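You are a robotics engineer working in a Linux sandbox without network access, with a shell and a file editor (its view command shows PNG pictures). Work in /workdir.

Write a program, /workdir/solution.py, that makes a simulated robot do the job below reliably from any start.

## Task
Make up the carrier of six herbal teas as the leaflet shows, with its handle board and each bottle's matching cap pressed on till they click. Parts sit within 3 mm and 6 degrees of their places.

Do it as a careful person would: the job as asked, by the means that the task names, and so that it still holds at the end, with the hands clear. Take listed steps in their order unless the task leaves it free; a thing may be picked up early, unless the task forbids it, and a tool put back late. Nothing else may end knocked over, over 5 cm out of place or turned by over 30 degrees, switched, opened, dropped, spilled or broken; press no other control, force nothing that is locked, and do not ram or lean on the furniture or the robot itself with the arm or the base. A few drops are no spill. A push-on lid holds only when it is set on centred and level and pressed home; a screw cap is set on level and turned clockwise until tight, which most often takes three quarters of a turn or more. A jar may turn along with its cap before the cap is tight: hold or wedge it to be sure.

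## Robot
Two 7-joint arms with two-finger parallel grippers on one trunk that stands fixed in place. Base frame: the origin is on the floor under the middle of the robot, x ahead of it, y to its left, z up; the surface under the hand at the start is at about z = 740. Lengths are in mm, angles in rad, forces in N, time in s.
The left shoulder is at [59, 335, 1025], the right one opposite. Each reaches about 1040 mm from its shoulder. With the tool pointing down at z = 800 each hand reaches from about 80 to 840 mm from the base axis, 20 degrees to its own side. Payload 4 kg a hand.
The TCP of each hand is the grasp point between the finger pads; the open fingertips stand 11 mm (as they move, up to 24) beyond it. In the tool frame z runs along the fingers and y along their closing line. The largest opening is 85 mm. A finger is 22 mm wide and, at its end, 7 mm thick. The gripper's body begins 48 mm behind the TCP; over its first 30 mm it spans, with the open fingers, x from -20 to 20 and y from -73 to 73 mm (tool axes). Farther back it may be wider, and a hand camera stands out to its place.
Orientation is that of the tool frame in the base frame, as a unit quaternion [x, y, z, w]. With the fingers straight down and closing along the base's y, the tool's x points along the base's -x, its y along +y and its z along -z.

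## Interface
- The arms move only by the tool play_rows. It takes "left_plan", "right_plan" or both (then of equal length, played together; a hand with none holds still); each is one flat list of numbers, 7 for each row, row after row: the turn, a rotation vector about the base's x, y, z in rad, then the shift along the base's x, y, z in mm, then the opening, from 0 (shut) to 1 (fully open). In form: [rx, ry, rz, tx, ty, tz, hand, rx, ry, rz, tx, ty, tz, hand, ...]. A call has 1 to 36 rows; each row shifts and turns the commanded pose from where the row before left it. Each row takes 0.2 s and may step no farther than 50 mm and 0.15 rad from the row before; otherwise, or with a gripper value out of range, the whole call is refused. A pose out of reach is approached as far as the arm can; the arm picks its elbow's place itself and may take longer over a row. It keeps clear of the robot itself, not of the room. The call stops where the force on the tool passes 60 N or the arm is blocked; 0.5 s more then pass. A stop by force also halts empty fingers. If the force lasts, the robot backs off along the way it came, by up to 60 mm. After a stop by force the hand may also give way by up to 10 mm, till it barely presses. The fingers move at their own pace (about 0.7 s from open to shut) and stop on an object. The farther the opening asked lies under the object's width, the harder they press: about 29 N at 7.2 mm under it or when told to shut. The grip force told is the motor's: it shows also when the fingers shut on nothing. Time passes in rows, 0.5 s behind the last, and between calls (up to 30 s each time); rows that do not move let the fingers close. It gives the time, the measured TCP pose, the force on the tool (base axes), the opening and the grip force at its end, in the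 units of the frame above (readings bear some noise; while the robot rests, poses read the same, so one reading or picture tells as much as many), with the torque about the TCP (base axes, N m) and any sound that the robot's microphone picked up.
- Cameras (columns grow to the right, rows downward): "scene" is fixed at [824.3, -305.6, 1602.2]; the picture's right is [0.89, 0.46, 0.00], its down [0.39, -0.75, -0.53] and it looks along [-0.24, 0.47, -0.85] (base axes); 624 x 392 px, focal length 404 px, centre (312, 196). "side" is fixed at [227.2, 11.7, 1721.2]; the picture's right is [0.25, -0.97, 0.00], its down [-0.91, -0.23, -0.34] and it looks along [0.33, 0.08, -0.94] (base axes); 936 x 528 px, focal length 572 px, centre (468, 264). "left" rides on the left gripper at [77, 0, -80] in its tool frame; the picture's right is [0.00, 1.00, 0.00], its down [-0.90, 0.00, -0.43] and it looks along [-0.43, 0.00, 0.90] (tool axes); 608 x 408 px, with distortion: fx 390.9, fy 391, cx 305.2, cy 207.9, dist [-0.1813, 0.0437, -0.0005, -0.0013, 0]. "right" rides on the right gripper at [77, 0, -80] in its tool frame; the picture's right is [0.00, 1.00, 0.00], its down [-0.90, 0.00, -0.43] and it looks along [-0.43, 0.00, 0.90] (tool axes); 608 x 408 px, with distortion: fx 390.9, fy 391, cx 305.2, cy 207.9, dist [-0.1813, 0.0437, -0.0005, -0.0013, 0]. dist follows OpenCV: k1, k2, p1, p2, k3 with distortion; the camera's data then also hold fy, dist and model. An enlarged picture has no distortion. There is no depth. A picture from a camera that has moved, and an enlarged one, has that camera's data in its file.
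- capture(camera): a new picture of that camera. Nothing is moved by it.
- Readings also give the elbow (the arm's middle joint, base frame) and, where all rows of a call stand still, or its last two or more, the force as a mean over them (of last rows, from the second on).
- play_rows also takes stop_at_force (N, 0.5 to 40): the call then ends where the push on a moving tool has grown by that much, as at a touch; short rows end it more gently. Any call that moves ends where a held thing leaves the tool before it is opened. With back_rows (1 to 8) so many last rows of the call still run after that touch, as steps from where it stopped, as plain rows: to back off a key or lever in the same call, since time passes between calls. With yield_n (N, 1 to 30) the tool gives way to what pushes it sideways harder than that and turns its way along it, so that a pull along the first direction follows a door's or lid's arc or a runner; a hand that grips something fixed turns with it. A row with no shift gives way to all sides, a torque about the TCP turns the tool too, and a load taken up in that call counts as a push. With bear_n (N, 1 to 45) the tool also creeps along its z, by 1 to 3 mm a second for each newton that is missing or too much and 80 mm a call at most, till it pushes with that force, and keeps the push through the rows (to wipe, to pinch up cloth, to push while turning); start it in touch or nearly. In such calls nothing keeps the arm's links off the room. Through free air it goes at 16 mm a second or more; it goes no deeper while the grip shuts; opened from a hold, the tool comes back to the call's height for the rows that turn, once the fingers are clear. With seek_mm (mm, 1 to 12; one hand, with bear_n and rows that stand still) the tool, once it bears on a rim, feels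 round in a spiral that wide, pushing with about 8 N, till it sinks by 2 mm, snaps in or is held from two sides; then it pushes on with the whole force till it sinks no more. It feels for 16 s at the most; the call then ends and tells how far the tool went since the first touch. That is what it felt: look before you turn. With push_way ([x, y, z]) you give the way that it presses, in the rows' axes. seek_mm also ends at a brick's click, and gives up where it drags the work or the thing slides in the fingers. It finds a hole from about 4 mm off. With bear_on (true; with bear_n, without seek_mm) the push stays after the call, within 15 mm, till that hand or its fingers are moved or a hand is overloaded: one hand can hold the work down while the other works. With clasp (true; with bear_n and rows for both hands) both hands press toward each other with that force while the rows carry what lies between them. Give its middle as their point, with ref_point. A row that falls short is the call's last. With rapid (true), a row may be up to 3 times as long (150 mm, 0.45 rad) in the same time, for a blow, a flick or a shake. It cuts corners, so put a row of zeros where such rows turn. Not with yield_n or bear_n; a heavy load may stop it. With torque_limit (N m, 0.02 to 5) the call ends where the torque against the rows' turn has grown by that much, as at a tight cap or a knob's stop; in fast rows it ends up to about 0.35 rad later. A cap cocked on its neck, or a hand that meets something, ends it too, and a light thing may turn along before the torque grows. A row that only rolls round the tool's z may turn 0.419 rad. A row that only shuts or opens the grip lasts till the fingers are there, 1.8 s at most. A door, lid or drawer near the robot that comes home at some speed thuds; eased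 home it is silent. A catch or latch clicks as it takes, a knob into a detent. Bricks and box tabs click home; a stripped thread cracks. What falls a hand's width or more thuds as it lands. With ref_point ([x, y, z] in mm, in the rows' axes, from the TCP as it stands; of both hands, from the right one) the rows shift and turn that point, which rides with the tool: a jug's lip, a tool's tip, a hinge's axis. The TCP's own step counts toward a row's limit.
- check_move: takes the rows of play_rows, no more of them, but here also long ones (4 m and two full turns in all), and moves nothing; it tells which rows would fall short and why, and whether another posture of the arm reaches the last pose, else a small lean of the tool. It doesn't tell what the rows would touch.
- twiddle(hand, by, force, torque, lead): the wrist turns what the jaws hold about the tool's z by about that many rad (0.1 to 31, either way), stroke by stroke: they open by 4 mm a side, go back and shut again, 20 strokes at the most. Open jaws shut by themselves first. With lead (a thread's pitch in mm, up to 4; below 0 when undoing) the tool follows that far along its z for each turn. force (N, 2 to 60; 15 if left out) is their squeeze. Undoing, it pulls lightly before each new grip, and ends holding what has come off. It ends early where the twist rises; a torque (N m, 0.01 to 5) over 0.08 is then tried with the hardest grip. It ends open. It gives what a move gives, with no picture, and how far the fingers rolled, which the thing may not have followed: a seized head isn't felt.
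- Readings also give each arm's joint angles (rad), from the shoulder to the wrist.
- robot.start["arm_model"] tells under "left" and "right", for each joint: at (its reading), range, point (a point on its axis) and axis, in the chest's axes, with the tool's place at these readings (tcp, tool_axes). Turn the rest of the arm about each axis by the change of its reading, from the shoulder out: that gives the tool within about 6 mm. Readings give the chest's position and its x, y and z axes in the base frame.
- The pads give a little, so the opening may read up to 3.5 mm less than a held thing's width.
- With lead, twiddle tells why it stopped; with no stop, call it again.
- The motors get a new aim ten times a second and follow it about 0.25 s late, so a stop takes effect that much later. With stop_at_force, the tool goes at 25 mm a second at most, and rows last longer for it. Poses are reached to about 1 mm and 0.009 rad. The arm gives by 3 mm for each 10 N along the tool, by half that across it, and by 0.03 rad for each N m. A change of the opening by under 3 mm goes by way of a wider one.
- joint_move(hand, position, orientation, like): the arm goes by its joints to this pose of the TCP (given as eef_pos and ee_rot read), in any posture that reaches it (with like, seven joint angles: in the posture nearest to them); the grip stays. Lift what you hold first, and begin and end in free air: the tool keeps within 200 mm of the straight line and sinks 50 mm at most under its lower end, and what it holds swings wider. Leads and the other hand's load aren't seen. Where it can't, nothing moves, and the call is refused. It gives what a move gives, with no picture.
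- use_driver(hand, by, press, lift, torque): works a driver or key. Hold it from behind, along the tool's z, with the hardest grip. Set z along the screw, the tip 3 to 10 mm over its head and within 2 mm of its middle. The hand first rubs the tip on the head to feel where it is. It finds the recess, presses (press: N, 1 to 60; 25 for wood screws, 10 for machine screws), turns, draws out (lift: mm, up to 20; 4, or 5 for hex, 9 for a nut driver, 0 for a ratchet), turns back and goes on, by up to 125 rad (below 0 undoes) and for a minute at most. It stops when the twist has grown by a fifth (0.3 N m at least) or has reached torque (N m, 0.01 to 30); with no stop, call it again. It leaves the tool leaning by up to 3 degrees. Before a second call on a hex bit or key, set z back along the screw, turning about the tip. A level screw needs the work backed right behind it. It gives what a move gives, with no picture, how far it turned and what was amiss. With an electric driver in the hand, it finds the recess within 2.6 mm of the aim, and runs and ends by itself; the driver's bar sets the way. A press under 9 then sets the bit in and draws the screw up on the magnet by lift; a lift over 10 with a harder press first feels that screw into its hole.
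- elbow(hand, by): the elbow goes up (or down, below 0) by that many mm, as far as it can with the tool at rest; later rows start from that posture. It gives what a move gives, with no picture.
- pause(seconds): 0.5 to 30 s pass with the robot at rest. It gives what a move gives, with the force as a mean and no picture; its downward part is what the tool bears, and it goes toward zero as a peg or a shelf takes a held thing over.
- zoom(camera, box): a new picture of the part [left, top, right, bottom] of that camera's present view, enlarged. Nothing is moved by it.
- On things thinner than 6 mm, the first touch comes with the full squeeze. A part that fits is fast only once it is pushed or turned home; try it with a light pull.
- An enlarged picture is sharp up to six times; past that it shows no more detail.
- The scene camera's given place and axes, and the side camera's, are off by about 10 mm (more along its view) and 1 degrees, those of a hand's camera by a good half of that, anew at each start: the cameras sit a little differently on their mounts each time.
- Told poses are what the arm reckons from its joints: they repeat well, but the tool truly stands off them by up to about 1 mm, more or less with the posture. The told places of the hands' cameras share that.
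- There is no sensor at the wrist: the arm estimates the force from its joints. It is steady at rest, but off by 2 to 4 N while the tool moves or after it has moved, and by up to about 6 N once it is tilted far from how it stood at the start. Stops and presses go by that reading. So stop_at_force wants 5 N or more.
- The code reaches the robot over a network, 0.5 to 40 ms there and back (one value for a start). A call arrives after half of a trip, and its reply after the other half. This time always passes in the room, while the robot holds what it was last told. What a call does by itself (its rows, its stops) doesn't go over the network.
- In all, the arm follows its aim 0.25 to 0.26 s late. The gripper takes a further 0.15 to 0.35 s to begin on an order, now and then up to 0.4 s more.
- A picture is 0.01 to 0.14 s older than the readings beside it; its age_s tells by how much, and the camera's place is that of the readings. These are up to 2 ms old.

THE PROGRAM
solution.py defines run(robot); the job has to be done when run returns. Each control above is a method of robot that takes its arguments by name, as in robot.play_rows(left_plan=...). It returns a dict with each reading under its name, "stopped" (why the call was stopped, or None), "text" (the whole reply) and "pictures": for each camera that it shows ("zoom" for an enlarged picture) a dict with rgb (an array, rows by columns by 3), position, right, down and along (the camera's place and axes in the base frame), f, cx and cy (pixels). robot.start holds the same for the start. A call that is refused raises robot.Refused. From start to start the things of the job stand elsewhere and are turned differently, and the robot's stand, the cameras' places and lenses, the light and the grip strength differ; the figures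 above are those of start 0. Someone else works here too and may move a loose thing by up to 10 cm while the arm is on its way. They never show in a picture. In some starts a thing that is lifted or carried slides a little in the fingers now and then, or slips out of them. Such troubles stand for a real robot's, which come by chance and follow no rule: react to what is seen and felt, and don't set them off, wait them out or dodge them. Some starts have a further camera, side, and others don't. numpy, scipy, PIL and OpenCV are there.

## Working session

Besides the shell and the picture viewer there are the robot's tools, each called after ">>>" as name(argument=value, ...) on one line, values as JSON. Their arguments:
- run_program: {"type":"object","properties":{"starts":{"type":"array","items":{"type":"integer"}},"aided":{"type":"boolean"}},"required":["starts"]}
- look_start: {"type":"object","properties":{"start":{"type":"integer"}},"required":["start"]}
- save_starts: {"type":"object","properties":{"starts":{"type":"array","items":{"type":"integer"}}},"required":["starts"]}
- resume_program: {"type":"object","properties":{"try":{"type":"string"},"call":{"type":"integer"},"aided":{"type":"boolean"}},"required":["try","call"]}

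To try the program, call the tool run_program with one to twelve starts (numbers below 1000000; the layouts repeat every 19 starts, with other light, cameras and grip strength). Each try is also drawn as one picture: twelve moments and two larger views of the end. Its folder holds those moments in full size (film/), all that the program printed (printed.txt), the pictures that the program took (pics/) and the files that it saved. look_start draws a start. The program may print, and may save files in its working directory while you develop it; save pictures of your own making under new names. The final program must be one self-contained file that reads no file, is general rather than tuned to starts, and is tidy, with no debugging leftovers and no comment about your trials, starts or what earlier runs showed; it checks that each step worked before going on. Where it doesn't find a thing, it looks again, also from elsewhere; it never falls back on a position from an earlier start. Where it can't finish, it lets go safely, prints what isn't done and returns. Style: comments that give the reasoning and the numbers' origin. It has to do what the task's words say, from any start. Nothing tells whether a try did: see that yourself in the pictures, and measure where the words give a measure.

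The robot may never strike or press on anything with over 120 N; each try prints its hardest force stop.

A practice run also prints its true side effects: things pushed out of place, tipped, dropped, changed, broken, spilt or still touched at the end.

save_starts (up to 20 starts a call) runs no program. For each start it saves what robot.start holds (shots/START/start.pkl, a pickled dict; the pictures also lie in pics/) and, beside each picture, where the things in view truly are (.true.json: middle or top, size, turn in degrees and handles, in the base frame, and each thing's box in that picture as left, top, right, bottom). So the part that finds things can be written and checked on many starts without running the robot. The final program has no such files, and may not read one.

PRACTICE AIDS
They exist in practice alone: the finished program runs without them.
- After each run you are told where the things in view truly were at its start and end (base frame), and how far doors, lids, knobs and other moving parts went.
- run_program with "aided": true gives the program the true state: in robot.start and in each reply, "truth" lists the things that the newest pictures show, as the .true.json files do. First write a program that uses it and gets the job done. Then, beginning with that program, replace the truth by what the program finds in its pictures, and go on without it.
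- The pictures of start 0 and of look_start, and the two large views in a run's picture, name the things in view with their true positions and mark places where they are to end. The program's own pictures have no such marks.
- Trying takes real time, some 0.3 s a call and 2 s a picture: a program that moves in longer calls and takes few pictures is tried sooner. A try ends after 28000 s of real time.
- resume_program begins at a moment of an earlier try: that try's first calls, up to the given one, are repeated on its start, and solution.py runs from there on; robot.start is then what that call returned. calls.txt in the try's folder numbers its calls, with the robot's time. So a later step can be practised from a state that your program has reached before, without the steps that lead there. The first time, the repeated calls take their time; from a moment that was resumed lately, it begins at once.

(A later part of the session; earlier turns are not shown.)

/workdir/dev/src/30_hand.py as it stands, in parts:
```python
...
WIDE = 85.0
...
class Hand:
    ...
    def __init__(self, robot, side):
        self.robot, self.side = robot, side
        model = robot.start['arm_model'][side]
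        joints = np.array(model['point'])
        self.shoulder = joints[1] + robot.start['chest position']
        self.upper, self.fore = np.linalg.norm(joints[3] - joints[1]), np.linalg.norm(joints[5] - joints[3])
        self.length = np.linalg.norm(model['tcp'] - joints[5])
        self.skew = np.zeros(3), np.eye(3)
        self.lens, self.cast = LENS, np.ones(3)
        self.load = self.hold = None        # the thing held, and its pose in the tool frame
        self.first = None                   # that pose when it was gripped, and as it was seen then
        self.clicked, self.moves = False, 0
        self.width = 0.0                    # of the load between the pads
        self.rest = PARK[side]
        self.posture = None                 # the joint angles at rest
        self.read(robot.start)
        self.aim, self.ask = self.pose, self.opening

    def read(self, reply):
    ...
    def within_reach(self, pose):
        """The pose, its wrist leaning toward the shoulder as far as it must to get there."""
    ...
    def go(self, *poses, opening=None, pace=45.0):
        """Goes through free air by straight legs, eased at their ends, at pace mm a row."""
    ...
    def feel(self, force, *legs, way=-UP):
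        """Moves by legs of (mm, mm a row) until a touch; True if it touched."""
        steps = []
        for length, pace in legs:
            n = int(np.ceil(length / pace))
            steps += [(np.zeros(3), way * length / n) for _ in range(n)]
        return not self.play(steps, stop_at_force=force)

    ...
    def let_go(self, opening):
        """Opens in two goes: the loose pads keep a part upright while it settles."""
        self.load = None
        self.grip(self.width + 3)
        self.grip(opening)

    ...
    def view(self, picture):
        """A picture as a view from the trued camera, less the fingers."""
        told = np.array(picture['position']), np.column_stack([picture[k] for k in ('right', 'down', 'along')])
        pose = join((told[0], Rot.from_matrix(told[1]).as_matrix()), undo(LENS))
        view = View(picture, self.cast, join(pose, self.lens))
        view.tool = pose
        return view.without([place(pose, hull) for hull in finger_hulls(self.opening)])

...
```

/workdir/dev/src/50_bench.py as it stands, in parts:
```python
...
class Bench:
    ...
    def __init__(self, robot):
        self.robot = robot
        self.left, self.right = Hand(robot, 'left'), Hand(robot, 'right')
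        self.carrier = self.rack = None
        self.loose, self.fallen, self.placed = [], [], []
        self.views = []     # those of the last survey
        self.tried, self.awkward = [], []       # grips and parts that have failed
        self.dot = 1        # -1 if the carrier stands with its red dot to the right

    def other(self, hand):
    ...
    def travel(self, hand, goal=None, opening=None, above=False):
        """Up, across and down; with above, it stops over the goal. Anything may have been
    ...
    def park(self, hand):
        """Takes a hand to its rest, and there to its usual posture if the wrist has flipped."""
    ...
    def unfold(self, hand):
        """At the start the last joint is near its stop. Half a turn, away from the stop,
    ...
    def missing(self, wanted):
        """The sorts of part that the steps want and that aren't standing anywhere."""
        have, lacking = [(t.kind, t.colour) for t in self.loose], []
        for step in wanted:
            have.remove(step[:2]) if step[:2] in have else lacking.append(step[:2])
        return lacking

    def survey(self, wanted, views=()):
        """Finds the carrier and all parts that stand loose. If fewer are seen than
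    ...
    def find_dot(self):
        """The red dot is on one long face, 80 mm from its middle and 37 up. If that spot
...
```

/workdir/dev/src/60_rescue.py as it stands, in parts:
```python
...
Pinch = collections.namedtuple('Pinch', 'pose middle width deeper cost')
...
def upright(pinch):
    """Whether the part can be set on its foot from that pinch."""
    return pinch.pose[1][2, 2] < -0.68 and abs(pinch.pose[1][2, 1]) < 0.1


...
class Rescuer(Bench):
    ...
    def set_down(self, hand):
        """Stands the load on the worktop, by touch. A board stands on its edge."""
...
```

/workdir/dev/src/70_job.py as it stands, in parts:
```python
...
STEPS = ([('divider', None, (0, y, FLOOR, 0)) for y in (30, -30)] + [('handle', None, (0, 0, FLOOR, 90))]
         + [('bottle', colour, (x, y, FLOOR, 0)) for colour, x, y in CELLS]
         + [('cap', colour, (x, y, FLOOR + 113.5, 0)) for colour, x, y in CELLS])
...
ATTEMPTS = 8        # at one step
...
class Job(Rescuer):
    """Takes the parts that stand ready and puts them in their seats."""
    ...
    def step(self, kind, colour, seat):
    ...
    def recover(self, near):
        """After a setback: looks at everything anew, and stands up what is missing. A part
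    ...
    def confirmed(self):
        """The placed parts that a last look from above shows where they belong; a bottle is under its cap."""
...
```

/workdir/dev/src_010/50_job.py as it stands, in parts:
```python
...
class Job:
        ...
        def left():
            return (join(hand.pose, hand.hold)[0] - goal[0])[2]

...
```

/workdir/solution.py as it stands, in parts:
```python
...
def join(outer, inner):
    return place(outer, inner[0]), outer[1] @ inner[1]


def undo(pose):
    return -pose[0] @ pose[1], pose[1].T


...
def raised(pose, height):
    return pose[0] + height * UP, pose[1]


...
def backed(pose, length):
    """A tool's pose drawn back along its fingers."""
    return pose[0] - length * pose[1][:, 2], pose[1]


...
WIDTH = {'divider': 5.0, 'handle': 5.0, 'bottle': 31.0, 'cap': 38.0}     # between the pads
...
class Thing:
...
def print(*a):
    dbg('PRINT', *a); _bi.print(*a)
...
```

```bash
cd /workdir && cat dev/src/60_rescue.py
```

```text
# ---------------------------------------------------------------- getting parts back

SITES = [(730, -70), (650, 120), (560, -90), (680, -240), (690, 310), (500, 280), (470, 60), (500, -300)]
MEETING = np.array([460.0, -20, 1000])      # where a part changes hands, over the low caps
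Pinch = collections.namedtuple('Pinch', 'pose middle width deeper cost')


@functools.lru_cache(maxsize=None)
def pinches(kind):
    """All ways to hold a part, in its own frame. Each begins as the middle between the pads,
    their closing line, the way in, the width, and how far past the middle the pads'
    leading corner must get and may get. The pose is that of the fingertips."""
    x, y, z = np.eye(3)
    turns = [spin(yaw) for yaw in range(0, 180, 15)]
    if kind in OUTLINE:
        rows = outline(kind)
        inward = np.cross(rows[:, 3:], y)
        ways = [(row[:3] + 9 * way, y, way, 5, 9, 12) for row, way in zip(rows[::4], inward[::4])
                if Thing(kind, at(0, 0, 0)).gaps(row[None, :3] - 3 * way)[0] > 0]
        # Flat, a divider is held across its height and the handle by the bar over its hole.
        height, width, half = (33, 66, 44) if kind == 'divider' else (161.5, 17, 22)
        ways += [(shift * x + height * z, z, way, width, 0.5, 6)
                 for shift in range(-half, half + 1, 11) for way in (y, -y)]
    elif kind == 'bottle':
        ways = [(height * z, a @ y, side * a @ x, width, 9, 13) for a in turns for side in (1, -1)
                for height, width in ((25, 50.6), (45, 50.6), (58, 50.6), (72, 50.6), (119, 31))]
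        ways += [(118 * z, a @ y, -z, 31, 4, 5) for a in turns]
    else:
        ways = [(7.25 * z, a @ y, side * z, 38, 1, 5) for a in turns for side in (1, -1)]
        ways += [(7.25 * z, z, side * a @ x, 14.5, -4, 2) for a in turns[::2] for side in (1, -1)]
    found = []
    for middle, line, way, width, least, most in ways:
        for lean in np.radians([0, 12, -12, 24, -24, 36, -36, 46, -46]):
            fingers = turn(lean * line) @ way
            tips = middle + fingers * (least - 11 * abs(np.sin(lean))) / np.cos(lean)
            # The farther the weight hangs from the pads, the sooner the part swings in them.
            cost = abs(lean) + np.linalg.norm(middle - 0.45 * HEIGHT[kind] * z) / HEIGHT[kind]
            found += [Pinch((tips, np.column_stack([np.cross(side * line, fingers), side * line, fingers])),
                            middle, width, most - least, cost) for side in (1, -1)]
    return found


def spread(pinch):
    """The opening on the way in."""
    return round(pinch.width + (14 if pinch.width == 5 else 10))


def closed(pinch):
    return backed(pinch.pose, tip(pinch.width))


def reaching(pinch):
    """Points of the open hand at a pinch and on its way in."""
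    points = hand_points(spread(pinch))
    return np.vstack([place(backed(pinch.pose, tip(spread(pinch)) + back), points) for back in (0, 15, 45)])


def upright(pinch):
    """Whether the part can be set on its foot from that pinch."""
    return pinch.pose[1][2, 2] < -0.68 and abs(pinch.pose[1][2, 1]) < 0.1


def bare(views, points):
    """Whether most views that have these points of the worktop show it grey and without an edge."""
    votes = []
    for view in views:
        uv = view.pixels(points)
        if view.sees(uv).all():
            rise = [np.abs(view.read(view.rgb, uv + d) - view.read(view.rgb, uv - d)).mean(1) for d in 2 * np.eye(2)]
            votes.append(np.max(rise) < 22 and shares(view.read(view.rgb, uv))['grey'] > 0.97)
    return len(votes) and np.mean(votes) > 0.3


class Rescuer(Bench):
    """Finds a part that has fallen, however it lies, and stands it on the worktop again."""

    def scan(self, x, y):
        hand, x = self.left if y > -110 else self.right, np.clip(x, 520, 720)
        self.park(self.other(hand))
        views = [self.look_from(hand, x + dx, min(y, 360) + dy, 1110, 25 if x > 600 else 15)
                 for dx, dy in ((0, 0), (40, 0), (0, 40), (-40, 0), (0, -40))]
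        return views[0], stereo(views)

    def seek(self, kind, colour, near):
        """Scans where the part was lost and then all over. Gives the part and the cloud of all else."""
        views, cloud = list(self.views), np.zeros((0, 3))
        for site in ([] if near is None else [near[:2]]) + SITES:
            view, points = self.scan(*site)
            views, cloud = views + [view], np.vstack([cloud, points])
            agree, thing = find_fallen(nearest(views, view.eye, 6), points, kind, colour, self.things())
            dbg('seek', kind, site, '%.2f' % agree, thing.middle() if agree else '')
            if agree > 0.4 and np.linalg.norm(thing.middle()[:2] - site) > 70:
                view, points = self.scan(*thing.middle()[:2])
                views, cloud = views + [view], np.vstack([cloud, points])
                agree, thing = find_fallen(nearest(views, view.eye, 6), points, kind, colour, self.things(), [thing.pose])
            if agree > (0.42 if kind == 'bottle' else 0.52):
                dbg('FOUND', thing, '%.2f' % agree, thing.middle(), 'tilt %.0f' % np.degrees(angle(thing.pose[1][:, 2], UP)))
                cloud = cloud[cloud[:, 2] > TABLE + 7]
                return thing, cloud[np.min([t.gaps(cloud) for t in self.things() + [thing]], 0) > 5]
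        raise Setback(f'no {Thing(kind, None, colour)} was found')

    def pick_ways(self, thing, cloud):
        """The pinches that a hand can get to, as (cost, hand, pinch), the best first."""
        tree, alone, ways = cKDTree(cloud), Thing(thing.kind, at(0, 0, 0)), []
        for pinch in pinches(thing.kind):
            pose = join(thing.pose, closed(pinch))
            tilt = angle(pose[1][:, 2], -UP)
            hands = [hand for hand in (self.left, self.right)
                     if tilt < 1.05 and hand.spare(raised(pose, 10)) > 0 and hand.strain(pose) < 1]
            points = reaching(pinch) if hands else None
            if not hands or alone.gaps(points).min() < 1:
                continue
            points = place(thing.pose, points)
            room = min(self.clearance(points, thing), tree.query(points, distance_upper_bound=12)[0].min() - 1.5)
            if room > 0.3 and points[:, 2].min() > TABLE - 1.5:
                tried = sum(np.linalg.norm(pose[0] - p) + 40 * np.linalg.norm(pose[1] - a) < 25 for p, a in self.tried)
                cost = pinch.cost + tilt + 3 / min(room, 8) + 2 * tried + 1.5 * (not upright(pinch))
                ways += [(cost + hand.strain(pose) + 10 / (10 + hand.spare(pose)), hand, pinch) for hand in hands]
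        return sorted(ways, key=lambda way: way[0])

    def meeting(self, giver, kind, given):
        """How the other hand can take over so that it can stand the part up: its pinch,
        and the part's pose in the air in which both wrists are most at ease."""
        taker, alone, ways = self.other(giver), Thing(kind, at(0, 0, 0)), []
        held = closed(given)
        tree = cKDTree(np.vstack([place(held, hand_points(round(given.width))), reaching(given)]))
        for pinch in filter(upright, pinches(kind)):
            points = reaching(pinch)
            between = angle(held[1][:, 2], pinch.pose[1][:, 2])
            room = tree.query(points, distance_upper_bound=30)[0].min() if between > 1.2 else 0
            if room > (6 if kind == 'cap' else 9) and alone.gaps(points).min() > 1:
                ways.append((pinch.cost + 20 / min(room, 30), pinch))
        best = np.inf, None, None
        for cost, pinch in sorted(ways, key=lambda way: way[0])[:12]:
            across = unit(pinch.pose[1][:, 2] - held[1][:, 2])      # toward the giver's wrist
            for yaw in (-30, 0, 30):
                side = spin(yaw) @ [0, 1 if giver is self.left else -1, 0]
                level = Rot.align_vectors([side], [across])[0].as_matrix()
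                for roll in np.radians(np.arange(0, 360, 20)):
                    axes = turn(roll * side) @ level
                    pose = MEETING - axes @ (held[0] + pinch.pose[0]) / 2, axes
                    tools = join(pose, held), join(pose, closed(pinch))
                    strain = max(giver.strain(tools[0]), taker.strain(tools[1]))
                    rising = max(t[1][2, 2] for t in tools)
                    # An open bottle's mouth never points down.
                    if strain < 1 and rising < 0.1 and (kind != 'bottle' or axes[2, 2] > -0.1):
                        best = min(best, (cost + 2 * strain + rising, pinch, pose), key=lambda found: found[0])
        return best[1:]

    def close_on(self, hand, thing, pinch):
        """From 45 mm before a pinch: looks, feels its way in as deep as it may, and grips."""
        giver = self.other(hand)
        view = hand.look()
        if giver.load is thing:
            view = view.without([place(giver.pose, hull) for hull in finger_hulls(giver.opening)])
        pose, agree = fit_freely([view], thing.kind, thing.pose, 2.0, 0.0)
        dbg('close_on', thing, pose[0] - thing.pose[0], '%.2f' % agree)
        if agree < 0.2:
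            raise Setback(f'the {thing} has moved', thing.middle())
        thing.pose = pose if agree > 0.4 else thing.pose
        tips = join(thing.pose, pinch.pose)
        way, ready = tips[1][:, 2], backed(tips, tip(spread(pinch)))
        hand.go(backed(ready, 35), pace=15)
        touched = hand.feel(7, (27, 3), (8 + pinch.deeper, 1), way=way)
        short = (ready[0] - hand.pose[0]) @ way
        dbg('felt', touched, '%.1f' % short)
        if short > 2.5:
            raise Setback(f'the fingers touched something on the way to the {thing}', thing.middle())
        # The tips swing forward as the fingers close.
        hand.go(backed(hand.pose if touched else hand.aim, tip(pinch.width) - tip(spread(pinch))), pace=10)
        hand.grip(0)
        if abs(hand.opening - pinch.width) > 3.8:
            raise Setback(f'the fingers missed the {thing}', thing.middle())
        # The pads have squared the part and brought it to their middle.
        hold = undo(backed(pinch.pose, (tips[0] - hand.pose[0]) @ way))
        hand.load, hand.hold, hand.width, hand.first = thing, hold, pinch.width, None

    def review(self, hand):
        """Looks how the load really sits: it may have swung about the closing line."""
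        view, load = hand.look(), hand.load
        pivot = join(view.tool, at(0, 0, tip(hand.width) - 10))
        within = join(undo(pivot), join(view.tool, hand.hold))

        def edges(eye):
            rows = silhouette(load.kind, place(undo(within), eye))
            return np.c_[place(within, rows[:, :3]), rows[:, 3:] @ within[1].T]

        starts = pivot, nudge(view, edges, None, pivot, lattice((4, 2), 0, (4, 2), 0, (0.8, 0.04), 0))
        fits = [fit([view], edges, None, start, (2, 0.3, 2, 0.003, 0.05, 0.003)) for start in starts]
        pose, agree = fits[1] if fits[1][1] > max(0.4, fits[0][1] + 0.15) else fits[0]
        dbg('review', load, '%.2f %.2f' % (fits[0][1], fits[1][1]), place(undo(pivot), pose[0]), np.degrees(rotvec(pivot[1].T @ pose[1])))
        if agree > 0.4:
            hand.hold = join(undo(view.tool), join(pose, within))
        load.pose = join(view.tool, hand.hold)

    def hand_over(self, giver, pinch, pose):
        taker, thing = self.other(giver), giver.load
        self.travel(giver, giver.carrying(pose), above=True)
        self.review(giver)
        giver.go(giver.carrying(pose), pace=20)
        thing.pose = join(giver.pose, giver.hold)
        ready = backed(join(thing.pose, pinch.pose), tip(spread(pinch)))
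        taker.go(*taker.route(taker.aim, backed(ready, 130))[1:], backed(ready, 45), opening=spread(pinch), pace=30)
        self.close_on(taker, thing, pinch)
        giver.let_go(min(WIDE, giver.width + 14))
        giver.go(backed(giver.aim, 30), backed(giver.aim, 110), pace=15)
        self.park(giver)

    def spots(self, hand):
        """Free places on the worktop for the load, nearest first, with room to grip it again."""
        load = hand.load
        board, points = load.kind in OUTLINE, load.points()
        user = self.right if load.kind == 'handle' else self.left
        foot = np.unique(points[:, :2].round(), axis=0)
        foot = np.vstack([np.c_[foot + shift, 0 * foot[:, 0]] for shift in lattice((12, 6), (12, 6))])
        fingers = hand_points(round(hand.width + 20))
        places = lattice((180, 20), (320, 20)) + (600, 100)
        for x, y in sorted(places, key=lambda p: np.linalg.norm(p - hand.aim[0][:2])):
            if not 520 < np.linalg.norm((x, y) - user.shoulder[:2]) + 200 * (not board) < (740 if board else 900):
                continue
            yaws = (0, 180, 25, 205, -25, 155) if board else range(0, 360, 20)
            poses = [at(x, y, TABLE, yaw) for yaw in yaws]
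            pose = min(poses, key=lambda p: hand.strain(hand.carrying(p)) + (hand.spare(raised(hand.carrying(p), 30)) < 0))
            there, body = hand.carrying(pose), place(pose, points)
            if (hand.strain(there) < 1 and hand.spare(raised(there, 30)) > 0 and self.clearance(body) > 16
                    and self.clearance(np.maximum(body, (-np.inf, -np.inf, TABLE + 45))) > (72 if board else 35)
                    and self.clearance(place(there, fingers)) > 6 and bare(self.views, place(pose, foot))):
                yield pose

    def set_down(self, hand):
        """Stands the load on the worktop, by touch. A board stands on its edge."""
        load, taken = hand.load, []
        for pose in self.spots(hand):
            if any(apart(pose, other) < 60 for other in taken):
                continue
            dbg('set_down', load, pose[0], heading(pose[1][:, 0]))
            self.travel(hand, hand.within_reach(raised(hand.carrying(pose), 30)), above=True)
            if not hand.first:
                self.review(hand)
            hand.go(hand.within_reach(raised(hand.carrying(pose), 60)), raised(hand.carrying(pose), 28), pace=20)
            hand.feel(7, (14, 3), (24, 1.5))
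            over = join(hand.pose, hand.hold)[0][2] - TABLE
            dbg('stood %.1f' % over)
            hand.go(hand.pose)
            taken.append(pose)
            if over < 11 or len(taken) > 3:
                hand.let_go(hand.width + 20)
                load.pose = pose
                self.loose.append(load)
                hand.go(backed(hand.aim, 25), raised(backed(hand.aim, 25), 20), pace=12)
                return
        raise Setback(f'there is no free place for the {load}')

    def rescue(self, thing, cloud):
        """Picks a part up as it lies, changes hands if it can't be stood up so, and sets it down."""
        for _, hand, pinch in self.pick_ways(thing, cloud)[:12]:
            second, meeting = (None, None) if upright(pinch) else self.meeting(hand, thing.kind, pinch)
            if second or upright(pinch):
                break
        else:
            raise Setback(f'the {thing} cannot be gripped as it lies', thing.middle())
        ready = backed(join(thing.pose, pinch.pose), tip(spread(pinch)))
        dbg('RESCUE', hand.side, pinch.middle, pinch.width, 'tilt %.0f' % np.degrees(angle(ready[1][:, 2], -UP)), 'handover' if second else '')
        self.tried.append(join(thing.pose, closed(pinch)))
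        self.park(self.other(hand))
        self.travel(hand, hand.within_reach(backed(ready, 45)), spread(pinch))
        self.close_on(hand, thing, pinch)
        self.fallen.remove(thing)
        hand.feel(25, (25, 3), way=UP)
        if second:
            self.hand_over(hand, second, meeting)
            hand = self.other(hand)
        self.set_down(hand)
        self.park(hand)
```

```bash
cd /workdir && cat dev/src/70_job.py; cat dev/build.py dev/recorder.py
```

```text
# ---------------------------------------------------------------- the job

# The leaflet's steps: kind, colour and seat in the carrier, whose red dot is at +y.
# Cells lie 60 mm apart; a cap that is home has its foot 113.5 mm over its bottle's.
CELLS = [(colour, x, y) for colour, y in (('yellow', 60), ('red', 0), ('green', -60)) for x in (30, -30)]
STEPS = ([('divider', None, (0, y, FLOOR, 0)) for y in (30, -30)] + [('handle', None, (0, 0, FLOOR, 90))]
         + [('bottle', colour, (x, y, FLOOR, 0)) for colour, x, y in CELLS]
         + [('cap', colour, (x, y, FLOOR + 113.5, 0)) for colour, x, y in CELLS])
# Openings on the way to a part and on letting go: what the neighbours leave room for.
OPENING = {'divider': (24, 22), 'handle': (25, 25), 'bottle': (52, 46), 'cap': (56, 50)}
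# How far above its seat a part's foot meets the first thing that it could catch on.
ENTRY = {'divider': 54.0, 'handle': 66.0, 'bottle': 66.0, 'cap': 10.5}
SLIDE = 12.0        # how far a part may have slid down in the fingers unseen
ATTEMPTS = 8        # at one step


def grip_on(kind, tilt, shift):
    """The tool's pose in a part's frame as it grips it, shifted along the part's x."""
    lean, axes = np.radians(tilt), tool(0, tilt)
    if kind in OUTLINE:     # a point 12 mm up the pads, 9 mm under the top edge
        up, height = 12, HEIGHT[kind] - 9
    elif kind == 'bottle':  # flat on the neck, the pads' corners just over the collar at 112
        up, height = 4, 117 + 8 * np.tan(lean)
    else:                   # the pads' corners 3 mm over the cap's foot
        up, height = 3, 6 + 11 * np.sin(lean)
    return np.array([shift, 0, height]) - axes[:, 2] * (tip(WIDTH[kind]) - up), axes


class Job(Rescuer):
    """Takes the parts that stand ready and puts them in their seats."""

    def spot(self, hand, thing):
        """Looks at a loose part from close by; it must be about where it was."""
        views = [hand.look()]
        for bottle in find_bottles(views, thing.pose[0], 140, 0.75):
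            if self.outside(bottle) and min(apart(bottle.pose, t.pose) for t in self.things()) > 15:
                raise Setback('a bottle has been moved')
        turns = (0.06, 0.02) if thing.kind in OUTLINE else 0
        pose, agree = thing.fitted(views, lattice((9, 1), (9, 1), 0, 0, 0, turns))
        dbg('spot', thing, pose[0], pose[0] - thing.pose[0], '%.2f' % agree)
        if agree < 0.5:
            raise Setback(f'the {thing} is not where it was', thing.pose[0])
        thing.pose = pose

    def settle(self, hand, thing, reach):
        """A last look at a part between or just under the fingers."""
        view = hand.look()
        ways = lattice((1.5 if thing.kind in OUTLINE else reach, 0.75), (reach, 0.75), 0, 0, 0, 0)
        pose, agree = thing.fitted([view], ways, 0.7)
        dbg('settle', thing, pose[0] - thing.pose[0], '%.2f' % agree)
        if agree < 0.45:
            raise Setback(f'the {thing} has been moved', thing.pose[0])
        thing.pose = pose
        return view

    def sight_carrier(self, hand, view):
        """Finds the carrier's rim again, less what the load and the parts in it hide."""
        view, before = view.without(hand.load.hulls()), self.carrier.pose

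        def tried(pose):
            self.move_carrier(pose)
            hidden = [hull for t in self.placed + self.loose for hull in t.hulls(TABLE + HEIGHT['carrier'] + 13)]
            return self.carrier.fitted([view.without(hidden)], lattice((6, 1), (6, 1), 0, 0, 0, (0.03, 0.015)))

        pose, agree = tried(before)
        if agree < 0.7:
            yaws = heading(before[1][:, 0]) + np.arange(-45, 46, 1.5)
            for _, elsewhere in search([view], RIM, WOOD, TABLE, before[0], 120, yaws, 2):
                found = tried(elsewhere)
                if found[1] > max(0.7, agree + 0.2):
                    pose, agree = found
        dbg('carrier', pose[0], '%.2f' % heading(pose[1][:, 0]), pose[0] - before[0], '%.2f' % agree)
        self.move_carrier(pose if agree > 0.45 else before)
        if agree <= 0.45:
            raise Setback('the carrier is not where it was')

    def sight_load(self, hand, view, hold):
        """Where a bottle or cap is seen in the tool frame. Between the pads
        it can only slide along them and swing about the closing line."""
        load = hand.load
        pivot = np.array([0, 0, HEIGHT[load.kind] - 6]), np.eye(3)

        def edges(eye):
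            return load.edges(eye + pivot[0]) - np.r_[pivot[0], 0, 0, 0]

        pose = join(join(view.tool, hold), pivot)
        slack = (3, 0.5, 3, 0.005, 0.08, 0.005)
        best = fit([view], edges, load.mix, pose, slack, 1.5)
        if best[1] < 0.7:
            pose = nudge(view, edges, load.mix, pose, lattice((8, 1), 0, (12, 1), 0, (0.36, 0.04), 0))
            again = fit([view], edges, load.mix, pose, slack, 1.5)
            best = again if again[1] > best[1] + 0.15 else best
        return join(undo(view.tool), join(best[0], undo(pivot))), best[1]

    def check_load(self, hand, view):
        """Follows a slide in the fingers. The change since the grip is used, so that what the
        fit always gets wrong drops out; a pixel or so comes with the changing light. A board
        is seen edge-on and shows too little: there the touch tells."""
        load, (hold, first) = hand.load, hand.first
        if load.kind not in OUTLINE:
            seen, agree = self.sight_load(hand, view, first)
            then, now = join(view.tool, first), join(view.tool, seen)
            shape = load.edges(place(undo(then), view.eye))
            uv, left = view.across(place(then, shape[:, :3]), shape[:, 3:] @ then[1].T)
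            moved = (np.abs(((view.pixels(place(now, shape[:, :3])) - uv) * left).sum(1)) * view.sees(uv)).max()
            slid = moved > 1.5 and agree > 0.4 and now[0][2] < then[0][2] + 2       # nothing slides upward
            hand.hold = join(join(seen, undo(first)), hold) if slid else hold
            dbg('load', load, '%.2f moved %.1f' % (agree, moved), place(undo(hold), hand.hold[0]), np.degrees(rotvec(hold[1].T @ hand.hold[1])), 'SLIDE' if slid else 'slide?' if moved > 1.5 else '')
        load.pose = join(view.tool, hand.hold)

    def choose(self, hand, thing, goal):
        """The grip, and the part's turn here and at its goal, with most room round the hand.
        It must reach a little above both, where the part moves straight. Gives (cost, ...)."""
        board = thing.kind in OUTLINE
        points = [hand_points(opening) for opening in OPENING[thing.kind]]

        def cheapest(pose, yaws, grip, rise, points):
            best = np.inf, pose
            for yaw in yaws:
                turned = pose[0], pose[1] @ spin(yaw)
                there, absolute = join(turned, grip), heading(turned[1][:, 0])
                if abs(absolute) < 115 and hand.spare(raised(there, rise)) > 0:
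                    room = self.clearance(place(there, points), thing)
                    if room > 1:
                        cost = 30 / min(room, 20) + abs(absolute) / 100
                        best = min(best, (cost, turned), key=lambda found: found[0])
            return best

        best = (np.inf,)
        for tilt in {'divider': (25, 30, 35, 20), 'handle': (40, 43, 46, 49)}.get(thing.kind, range(6, 36, 3)):
            for shift in (0,) if board else (0, 2, 4):
                grip = grip_on(thing.kind, tilt, shift)
                cost = abs(tilt - 25) / 20 if board else tilt / 12 + shift / 3
                put = cheapest(goal, (0, 180) if board else (0, -8, 8), grip, 72, points[1])
                if cost + put[0] < best[0]:
                    here = thing.pose if board else at(*thing.pose[0])
                    take = cheapest(here, (0, 180) if board else range(-75, 76, 15), grip, 30, points[0])
                    best = min(best, (cost + put[0] + take[0], grip, take[1], put[1]), key=lambda found: found[0])
        return best

    def take(self, hand, kind, colour, goal):
        """Grips the loose part of that sort that suits the goal best."""
        plans = [(self.choose(hand, t, goal), t) for t in self.loose if (t.kind, t.colour) == (kind, colour)]
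        if not plans:
            raise Setback(f'no {Thing(kind, goal, colour)} stands ready')
        plan, thing = min(plans, key=lambda found: found[0][0])
        if plan[0] == np.inf:
            self.awkward += [thing] * 2
            raise Setback(f'there is no room to grip the {thing}')
        _, grip, thing.pose, turned = plan
        dbg('take', thing, thing.pose[0], 'cost %.1f yaw %.0f put %.0f tilt %.0f' % (plan[0], heading(thing.pose[1][:, 0]), heading(turned[1][:, 0]), np.degrees(angle(grip[1][:, 2], -UP))))
        self.awkward.append(thing)
        self.travel(hand, hand.within_reach(raised(join(thing.pose, grip), 60)), OPENING[kind][0], above=True)
        self.spot(hand, thing)
        hand.go(raised(join(thing.pose, grip), 28))
        self.settle(hand, thing, 6)
        hand.go(raised(join(thing.pose, grip), 22))
        if hand.feel(8, (22, 4)):
            raise Setback(f'the fingers touched something on the way to the {thing}', thing.pose[0])
        hand.grip(0)
        if abs(hand.opening - WIDTH[kind]) > 3.8:
            raise Setback(f'the fingers missed the {thing}', thing.pose[0])
        view = self.settle(hand, thing, 8)
        self.awkward.remove(thing)
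        self.loose.remove(thing)
        thing.turn = goal[1].T @ turned[1]
        hand.load, hand.hold, hand.width = thing, join(undo(view.tool), thing.pose), WIDTH[kind]
        hand.first = hand.hold, None if kind in OUTLINE else self.sight_load(hand, view, hand.hold)[0]

    def target(self, hand, seat):
        """Looks at the load and at where it is to go; gives that pose."""
        view = hand.look()
        self.check_load(hand, view)
        self.sight_carrier(hand, view)
        goal = self.goal(seat)
        return goal[0], goal[1] @ hand.load.turn

    def mouth(self, hand, goal):
        """The cap's seat on the bottle as it really stands: it has 2 mm of play in its cell."""
        bottle = min((t for t in self.placed if t.kind == 'bottle'), key=lambda t: apart(t.pose, goal))
        view = hand.look()
        self.check_load(hand, view)
        hidden = [hull for t in self.placed if t.kind == 'handle' for hull in t.hulls(bottle.pose[0][2] + 140)]
        pose, agree = bottle.fitted([view.without(hand.load.hulls() + hidden)], lattice((5, 0.5), (5, 0.5), 0, 0, 0, 0))
        dbg('mouth', pose[0], pose[0] - bottle.pose[0], '%.2f' % agree)
        if agree < 0.5:
            raise Setback(f'the mouth of the {bottle} was not made out')
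        bottle.pose, bottle.seat = pose, join(undo(self.carrier.pose), pose)
        return place(pose, (0, 0, 113.5)), goal[1]

    def lower(self, hand, goal):
        """Lowers the load from just over its entry by touch; True if it is home. The stop
        comes a quarter second late, so the rows are short where a touch is likely."""
        kind = hand.load.kind

        def short():
            return (join(hand.pose, hand.hold)[0] - goal[0])[2]

        hand.clicked = False
        legs = [(30, 1.0)] if kind == 'cap' else [(25.5, 1.5), (ENTRY[kind] - 25, 4), (21, 1.5)]
        hand.feel(7, *legs)
        dbg('lowered %.1f' % short(), hand.clicked, (hand.stopped or '')[:50])
        # A snap takes some force, and a divider may drag in its grooves.
        stiff = {'cap': short() < 7, 'handle': short() < SLIDE + 6, 'divider': 2 < short() < ENTRY[kind] - 15}
        if stiff.get(kind) and not hand.clicked:
            hand.feel(22, (max(short(), 0) + 10, 1.0))
            dbg('pressed %.1f' % short(), hand.clicked, (hand.stopped or '')[:50])
        home = hand.clicked if kind in ('cap', 'handle') else short() < SLIDE
        hand.play([(np.zeros(3), max(0.0, (hand.pose[0] - hand.aim[0])[2]) * UP)])      # take the push off
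        return home

    def seat(self, thing, goal):
        thing.pose, thing.seat = goal, join(undo(self.carrier.pose), goal)
        self.placed.append(thing)

    def put(self, hand, seat):
        """Brings the load to its seat, lets go and looks whether it is there."""
        load, kind = hand.load, hand.load.kind
        # A bottle comes down 10 mm off the handle; a cap waits over the handle, where
        # the camera sees the mouth past it.
        aside = {'bottle': (10 * np.sign(seat[0]), 0, 0), 'cap': (-35, 0, 44)}.get(kind, (0, 0, 0))
        over = ENTRY[kind] + (8 if kind == 'cap' else SLIDE)

        def waiting(goal):
            pose = goal[0] + self.carrier.pose[1] @ aside + (ENTRY[kind] + 18) * UP, goal[1]
            return hand.within_reach(hand.carrying(pose))

        goal = self.goal(seat)
        # The handle and the leaning hand would hide the carrier, so that look is from short of it.
        self.travel(hand, waiting((goal[0] - [0, 110 * (kind == 'handle'), 0], goal[1] @ load.turn)), above=True)
        for _ in range(3):
            before = self.carrier.pose
            goal = self.target(hand, seat)
            self.travel(hand, waiting(goal), above=True)
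            if apart(before, self.carrier.pose) < 15:
                break
        for miss in ((0, 0), (0, 0), (1, 0), (-1, 0), (0, 1.2), (0, -1.2)):
            if kind == 'cap':
                goal = self.mouth(hand, goal)
                hand.go(hand.carrying(raised(goal, ENTRY[kind] + 60)), pace=20)
            else:
                hand.go(waiting(goal), pace=20)
                goal = self.target(hand, seat)
            aim = place(goal, (*miss, 0)), goal[1]
            hand.go(hand.carrying(raised(aim, over)), pace=15)
            if self.lower(hand, goal):
                break
            hand.go(hand.carrying(raised(aim, ENTRY[kind] + (60 if kind == 'cap' else 16))), waiting(goal), pace=10)
        else:
            raise Setback(f'the {load} does not go in')
        hand.load = None
        self.seat(load, goal)
        hand.grip(OPENING[kind][1])
        hand.go(raised(hand.aim, 20), raised(hand.aim, 68), pace=20)
        pose, agree = load.fitted([hand.look()], lattice((4, 0.5), (4, 0.5), 0, 0, 0, 0))
        dbg('placed', load, pose[0] - goal[0], '%.2f' % agree)
        if not hand.clicked and (agree < 0.45 or np.linalg.norm(pose[0] - goal[0]) > 5):
            self.placed.remove(load)
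            raise Setback(f'the {load} does not sit right', goal[0])

    def step(self, kind, colour, seat):
        left, right, goal = self.left, self.right, self.goal(seat)
        hand = right if kind == 'handle' else left
        if kind == 'divider' and not right.load and any(t.kind == 'handle' for t in self.loose):
            # The handle stands too close beside the last divider: the right hand holds it
            # out of the way, toward the robot and just over the caps.
            if min([self.choose(left, t, goal)[0] for t in self.loose if t.kind == kind], default=0) > 12:
                self.park(left)
                self.take(right, 'handle', None, self.goal(STEPS[2][2]))
                self.travel(right, (right.aim[0] + (-120, -85, 28), right.aim[1]))
        if kind == 'handle':
            self.park(left)
        if not hand.load:
            self.take(hand, kind, colour, goal)
        self.put(hand, seat)
        if kind == 'handle':
            self.park(right)

    def clear_hands(self):
        """Draws both hands back from what they touch, sets down what they hold and parks them."""
        hands = sorted((self.left, self.right), key=lambda hand: hand.load is not None)
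        for hand in hands:
            if not hand.load:
                hand.grip(min(WIDE, max(hand.ask, hand.opening + 15)))
                hand.go(hand.within_reach(backed(hand.aim, 30)), pace=15)
        for hand in hands:
            if hand.load and (hand.first or upright(Pinch(undo(hand.hold), *[None] * 4))):
                self.set_down(hand)
            elif hand.load:
                self.lay_down(hand)
            self.park(hand)

    def recover(self, near):
        """After a setback: looks at everything anew, and stands up what is missing. A part
        that twice could not be taken where it stands is moved to where there is room."""
        wanted = STEPS[len(self.placed):]
        self.clear_hands()
        self.fallen = []
        self.survey(wanted)
        for thing in list(self.loose):
            if sum(apart(thing.pose, t.pose) < 12 for t in self.awkward) > 1:
                self.awkward = [t for t in self.awkward if apart(thing.pose, t.pose) >= 12]
                self.loose.remove(thing)
                near = thing.pose[0]
        for kind, colour in self.missing(wanted):
            thing, cloud = self.seek(kind, colour, near)
            goal = self.goal(wanted[0][2])
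            if ((kind, colour) == wanted[0][:2] and kind in ('divider', 'bottle') and
                    np.linalg.norm(thing.pose[0] - goal[0]) < 4 and angle(thing.pose[1][:, 2], UP) < 0.08):
                return self.seat(thing, goal)
            self.fallen.append(thing)
            self.rescue(thing, cloud)

    def confirmed(self):
        """The placed parts that a last look from above shows where they belong; a bottle is under its cap."""
        x, y, _ = self.carrier.pose[0]
        views = [self.look_from(self.left, x + dx, y, 1120, tilt) for dx, tilt in ((-50, 15), (0, 25), (50, 30))]
        self.park(self.left)
        for thing in self.placed:
            if thing.kind in ('cap', 'handle'):
                pose, agree = max((thing.fitted([view], lattice((6, 1), (6, 1), 0, 0, 0, 0)) for view in views),
                                  key=lambda found: found[1])
                dbg('final', thing, pose[0] - thing.pose[0], '%.2f' % agree)
                if agree < 0.45:
                    print(f'Not confirmed: the {thing} is not seen in its place')

    def work(self):
        self.unfold(self.right)
        views = self.unfold(self.left)
        self.survey(STEPS, views)
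        self.dot = self.find_dot()
        attempts, near, upset = collections.Counter(), None, bool(self.missing(STEPS))
        while len(self.placed) < len(STEPS) and attempts[len(self.placed)] < ATTEMPTS:
            try:
                if upset:
                    self.recover(near)
                    upset = False
                else:
                    self.step(*STEPS[len(self.placed)])
            except (Setback, self.robot.Refused) as setback:
                print('Setback:', str(setback)[:75])
                attempts[len(self.placed)] += 1
                near, upset = near if getattr(setback, 'place', None) is None else setback.place, True
        self.clear_hands()
        self.confirmed()
        for kind, colour, _ in STEPS[len(self.placed):]:
            print('Not done:', Thing(kind, None, colour))
        print('Done' if len(self.placed) == len(STEPS) else 'Stopped')


def run(robot):
    Job(robot).work()
import glob,sys,re
src=''.join(open(f).read() for f in sorted(glob.glob('/workdir/dev/src/*.py')))
if 'final' in sys.argv:
    src=''.join(l for l in src.splitlines(True) if not l.strip().startswith('dbg('))
else:
    for a in sys.argv[1:]: src+=open('/workdir/dev/%s.py'%a).read()
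    src+=open('/workdir/dev/recorder.py').read()
compile(src,'solution.py','exec')
open('/workdir/solution.py','w').write(src);print(len(src.splitlines()),'lines')


# ---- development only: records every call
import cv2 as _cv, pickle as _pk, builtins as _bi, traceback as _tb
_LOG = open('log.txt', 'w')
class _Rec:
    def __init__(s, robot):
        s._r = robot; s.Refused = robot.Refused; s.start = robot.start; s.f = open('rec.pkl', 'wb'); s.n = 0; s._dump('start', {}, robot.start)
    def _dump(s, name, k, r):
        q = dict(r)
        if 'pictures' in q: q['pictures'] = {c: {a: (b if a != 'rgb' else _cv.imencode('.png', b)[1].tobytes()) for a, b in p.items()} for c, p in r['pictures'].items()}
        _pk.dump((s.n, name, k, q), s.f); s.f.flush()
    def __getattr__(s, name):
        def call(**k):
            s.n += 1
            try: r = getattr(s._r, name)(**k)
            except s.Refused as e:
                s._dump(name, k, {'refused': str(e)}); raise
            s._dump(name, k, r); return r
        return call
_run = run
_REC = None
def dbg(*a): _bi.print(f'[{_REC.n if _REC else 0}]', *a, file=_LOG, flush=True)
def print(*a):
    dbg('PRINT', *a); _bi.print(*a)
def run(robot):
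    global _REC
    np.set_printoptions(precision=2, suppress=True, linewidth=200)
    _REC = _Rec(robot)
    try: _run(_REC)
    except Exception:
        dbg(_tb.format_exc()); raise
```

```bash
cd /workdir && python - <<'EOF'
import re
def sub(f,a,b,n=1):
    s=open(f).read(); assert s.count(a)>=1,(f,a); open(f,'w').write(s.replace(a,b) if n==0 else s.replace(a,b,n))
H='dev/src/30_hand.py';B='dev/src/50_bench.py';R='dev/src/60_rescue.py';J='dev/src/70_job.py'
sub(H,"""        self.first = None                   # that pose when it was gripped, and as it was seen then
""","""        self.first = None                   # that pose when it was gripped, and as it was seen then
        self.source = None                  # the tool's pose then, if the load can't be stood up so
""")
sub(R,"""def upright(pinch):
    \"\"\"Whether the part can be set on its foot from that pinch.\"\"\"""","""def upright(pinch):
    \"\"\"Whether the part can be set on its foot from that pinch, the wrist leaning by 47 degrees at most.\"\"\"""")
sub(R,"""        hand.load, hand.hold, hand.width, hand.first = thing, hold, pinch.width, None
""","""        hand.load, hand.hold, hand.width, hand.first = thing, hold, pinch.width, None
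        hand.source = None if upright(pinch) else hand.pose
""")
sub(R,"""    def rescue(self, thing, cloud):""","""    def lay_back(self, hand):
        \"\"\"Lays the load where and as it was picked up, by touch.\"\"\"
        self.travel(hand, hand.within_reach(raised(hand.source, 40)))
        hand.feel(7, (45, 2))
        hand.let_go(min(WIDE, hand.width + 10))
        hand.go(backed(hand.pose, 45), pace=12)

    def rescue(self, thing, cloud):""")
sub(J,"""        hand.load, hand.hold, hand.width = thing, join(undo(view.tool), thing.pose), WIDTH[kind]
""","""        hand.load, hand.hold, hand.width, hand.source = thing, join(undo(view.tool), thing.pose), WIDTH[kind], None
""")
sub(J,"""            if hand.load and (hand.first or upright(Pinch(undo(hand.hold), *[None] * 4))):
                self.set_down(hand)
            elif hand.load:
                self.lay_down(hand)
            self.park(hand)
""","""            if hand.load:
                self.lay_back(hand) if hand.source else self.set_down(hand)
            self.park(hand)
""")
sub(J,"""        for kind, colour in self.missing(wanted):
            thing, cloud""","""        for kind, colour in self.missing(wanted):
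            # After two tries a part waits till it is needed; by then there is more room round it.
            self.sought[kind, colour] += 1
            if self.sought[kind, colour] > 2 and (kind, colour) not in self.missing(wanted[:1]):
                continue
            thing, cloud""")
sub(J,"""            self.rescue(thing, cloud)

""","""            self.rescue(thing, cloud)
            self.sought[kind, colour] = 0

""")
sub(B,"""        self.dot = 1        # -1 if the carrier stands with its red dot to the right
""","""        self.sought = collections.Counter()     # searches in vain, for each sort of part
        self.dot = None     # 1 or -1: the carrier stands with its red dot to the left or right
""")
s=open(J).read()
i=s.index("    def work(self):")
s=s[:i]+'''    def begin(self):
        views = [] if self.left.posture else [self.unfold(hand) for hand in (self.right, self.left)][1]
        self.survey(STEPS, views)
        self.dot = self.find_dot()

    def work(self):
        attempts, near, upset = collections.Counter(), None, False
        while len(self.placed) < len(STEPS) and attempts[len(self.placed)] < ATTEMPTS:
            try:
                if not self.dot:
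                    self.begin()
                elif upset:
                    self.recover(near)
                else:
                    self.step(*STEPS[len(self.placed)])
                upset = False
            except (Setback, self.robot.Refused) as setback:
                print('Setback:', str(setback)[:75])
                attempts[len(self.placed)] += 1
                near, upset = near if getattr(setback, 'place', None) is None else setback.place, True
        for ending in [self.clear_hands] * 2 * upset + [self.confirm] * bool(self.placed):
            try:
                ending()
            except (Setback, self.robot.Refused) as setback:
                print('Setback:', str(setback)[:75])
        for kind, colour, _ in STEPS[len(self.placed):]:
            print('Not done:', Thing(kind, None, colour))
        print('Done' if len(self.placed) == len(STEPS) else 'Stopped')


def run(robot):
    Job(robot).work()
'''
s=s.replace("def confirmed(self):","def confirm(self):")
open(J,'w').write(s)
EOF
python dev/build.py && python -m pyflakes solution.py 2>&1 | head; cat dev/dig.py dev/events.py | head -80; cat dev/drop.py
```

```text
1762 lines
python3.13: No module named pyflakes
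import sys,re,glob
for d in sys.argv[1:]:
    print('==',d);last=''
    for l in open(d+'/log.txt'):
        l=l.strip();w=l.split()
        if len(w)<2: continue
        k=w[1];show=False
        if k=='take': last=l
        if k=='PRINT' or 'SLIDE' in l or k.isupper() or not l.startswith('['): show=True
        if k in('lowered','pressed') and (float(w[2])>3 or float(w[2])<-2.5): show=True
        if k=='pressed': show=True
        if k in('carrier','settle','mouth','placed') and float(w[-1])<0.6: show=True
        if k=='elbow' and 'e' in sys.argv[0][-1:]: show=True
        if show:
            if last: print('  ',re.sub(' +',' ',last)[:110]);last=''
            print('    ',re.sub(' +',' ',l)[:120])
from lib import *
def key(t): return t['name']
for d in sys.argv[1:]:
    print('==',d);L=load(d);last=None;ref={};known=[];held={'left':None,'right':None}
    for n,name,k,r in L:
        if 'left_eef_pos' in r:
            last=r
            h=[l for l in r.get('text','').splitlines() if l.startswith('heard') and 'thud' in l]
            if h: print('  ',n,'t%.0f'%r['time'],h,(r['stopped'] or '')[:60])
        if name not in('capture','start') or not r.get('truth'): continue
        tops={s:(np.array(last[s+'_eef_pos']),Rot.from_quat(last[s+'_ee_rot']).as_matrix(),last[s+'_opening'],last[s+'_grasp_force']) for s in held}
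        for s,(p,R,w,f) in tops.items():
            if f<8 or w<2: ref.pop(s,None);continue
            C=[(np.linalg.norm(np.array([*t['centre'][:2],t['foot_top_z'][1]])-p),i) for i,t in enumerate(r['truth']) if any(x in t['name'] for x in('tea','cap','divider','handle'))]
            if not C or min(C)[0]>45: continue
            t=r['truth'][min(C)[1]];o=(np.array(t['centre'])-p)@R
            if s not in ref: ref[s]=(o,R,o,t['name'])
            elif np.linalg.norm(o-ref[s][2])>2.4 and t['name']==ref[s][3]:
                print('  ',n,'t%.0f'%last['time'],'in hand',t['name'],'shift (grip-time world)',np.round(ref[s][1]@(o-ref[s][0]),1),'tilt',t['tilt'],'w',w);ref[s]=(ref[s][0],ref[s][1],o,t['name'])
        for t in r['truth']:
            c=np.array(t['centre'])
            if c[2]>812 and 'handle' not in t['name'] or c[2]>831: continue
            same=[q for q in known if q[0]==t['name']]
            if any(np.linalg.norm(q[1]-c)<4 for q in same): continue
            if n>0 and not (('tea' in t['name'] and abs(c[2]-810)<2) or ('divider' in t['name'] and abs(c[2]-781)<2 and t['tilt']<3)) and (len(same)>=(2 if any(x in t['name'] for x in('tea','bottle cap','divider')) else 1)):
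                print('  ',n,'t%.0f'%last['time'],'new place',t['name'],c,'yaw',t['yaw'],'tilt',t['tilt'],'L',np.round(tops['left'][0]))
            known.append((t['name'],c))


# ---- development only: lets things fall on the way and photographs them
def _ring(self, hand, c):
    for dx, dy in ((0, 0), (40, 0), (0, 40), (-40, 0), (0, -40), (-120, 0), (0, 120), (80, 0), (0, -120)):
        x = min(c[0], 760) + dx
        tilt = np.clip(25 - dx / 6 * (abs(dx) > 50), 0, 45)
        camera = np.array([x, c[1] + dy, 1100.0]), tool(0, tilt)
        self.travel(hand, hand.within_reach(join(camera, (-LENS[0], np.eye(3)))), WIDE)
        hand.look()
    dbg('ring', hand.side, c)


def _drop(self, hand, goal, share):
    ways = []
    go = hand.go
    hand.go = lambda *poses, **k: ways.extend(poses)
    lift, hand.lift_elbow = hand.lift_elbow, lambda: None
    self.travel(hand, goal, above=True)
    hand.go, hand.lift_elbow = go, lift
    steps = []
    for a, b in zip([hand.aim] + ways, ways):
        shift, twist = b[0] - a[0], rotvec(b[1] @ a[1].T)
        n = int(max(np.linalg.norm(shift) / 25, np.linalg.norm(twist) / 0.08)) + 1
        steps += [(twist / n, shift / n)] * n
    k = min(int(share * len(steps)), len(steps) - 1)
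    w = (WIDTH[hand.load.kind] + 3) / WIDE
    steps = steps[:k + 5] + [(np.zeros(3), np.zeros(3))] * 3
    plan = [float(v) for i, (t, s) in enumerate(steps) for v in (*t, *s, w if i >= k - 1 else 0)]
    hand.read(self.robot.play_rows(**{hand.side + '_plan': plan[:252]}))
    dbg('DROP', hand.load, k, len(steps), hand.pose[0])
    hand.aim, hand.load, hand.ask = hand.pose, None, 40
    c = hand.pose[0].copy()
    hand.grip(40)
    self.travel(hand)
    return c


def _work(self):
    rng = np.random.default_rng(int(abs(self.robot.start['pictures']['scene']['position'][0]) * 1000))
    self.unfold(self.right, PARK)
    views = self.unfold(self.left, ASIDE)
    self.survey(STEPS, views)
    L, R = self.left, self.right
    def waiting(hand, seat):
        goal = self.goal(seat)
        return hand.within_reach(hand.carrying((goal[0] + (ENTRY[hand.load.kind] + 20) * UP, goal[1] @ hand.load.turn)))
    def one(hand, step, goal=None):
        try:
            self.take(hand, *step[:2], self.goal(step[2]))
            c = _drop(self, hand, goal or waiting(hand, step[2]), rng.uniform(0.08, 1))
        except Setback as e:
            print('Setback', str(e)[:60]); hand.load = None; hand.grip(max(hand.ask, hand.opening + 15)); self.travel(hand); c = hand.pose[0].copy()
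        if hand is R:
            self.travel(R, PARK)
        _ring(self, L, c)
    mode = rng.choice(['d1', 'd1', 'h', 'd2'])
    print(mode)
    if mode == 'd1':
        one(L, STEPS[0])
    if mode == 'h':
        self.travel(L, ASIDE)
        one(R, STEPS[2], WAIT)
    if mode == 'd2':
        try:
            self.step(*STEPS[0])
            self.travel(L, ASIDE)
            self.take(R, 'handle', None, self.goal(STEPS[2][2]))
            self.travel(R, WAIT)
        except Setback as e:
            print('Setback', str(e)[:60]); return
        one(L, STEPS[1])
        self.travel(L, ASIDE)
        c = _drop(self, R, waiting(R, STEPS[2][2]), rng.uniform(0.3, 1))
        self.travel(R, PARK)
        _ring(self, L, c)
    self.loose.append(Thing('handle', at(750, -115, 744)))
    one(L, STEPS[3 + rng.integers(6)])


Job.work = _work
```

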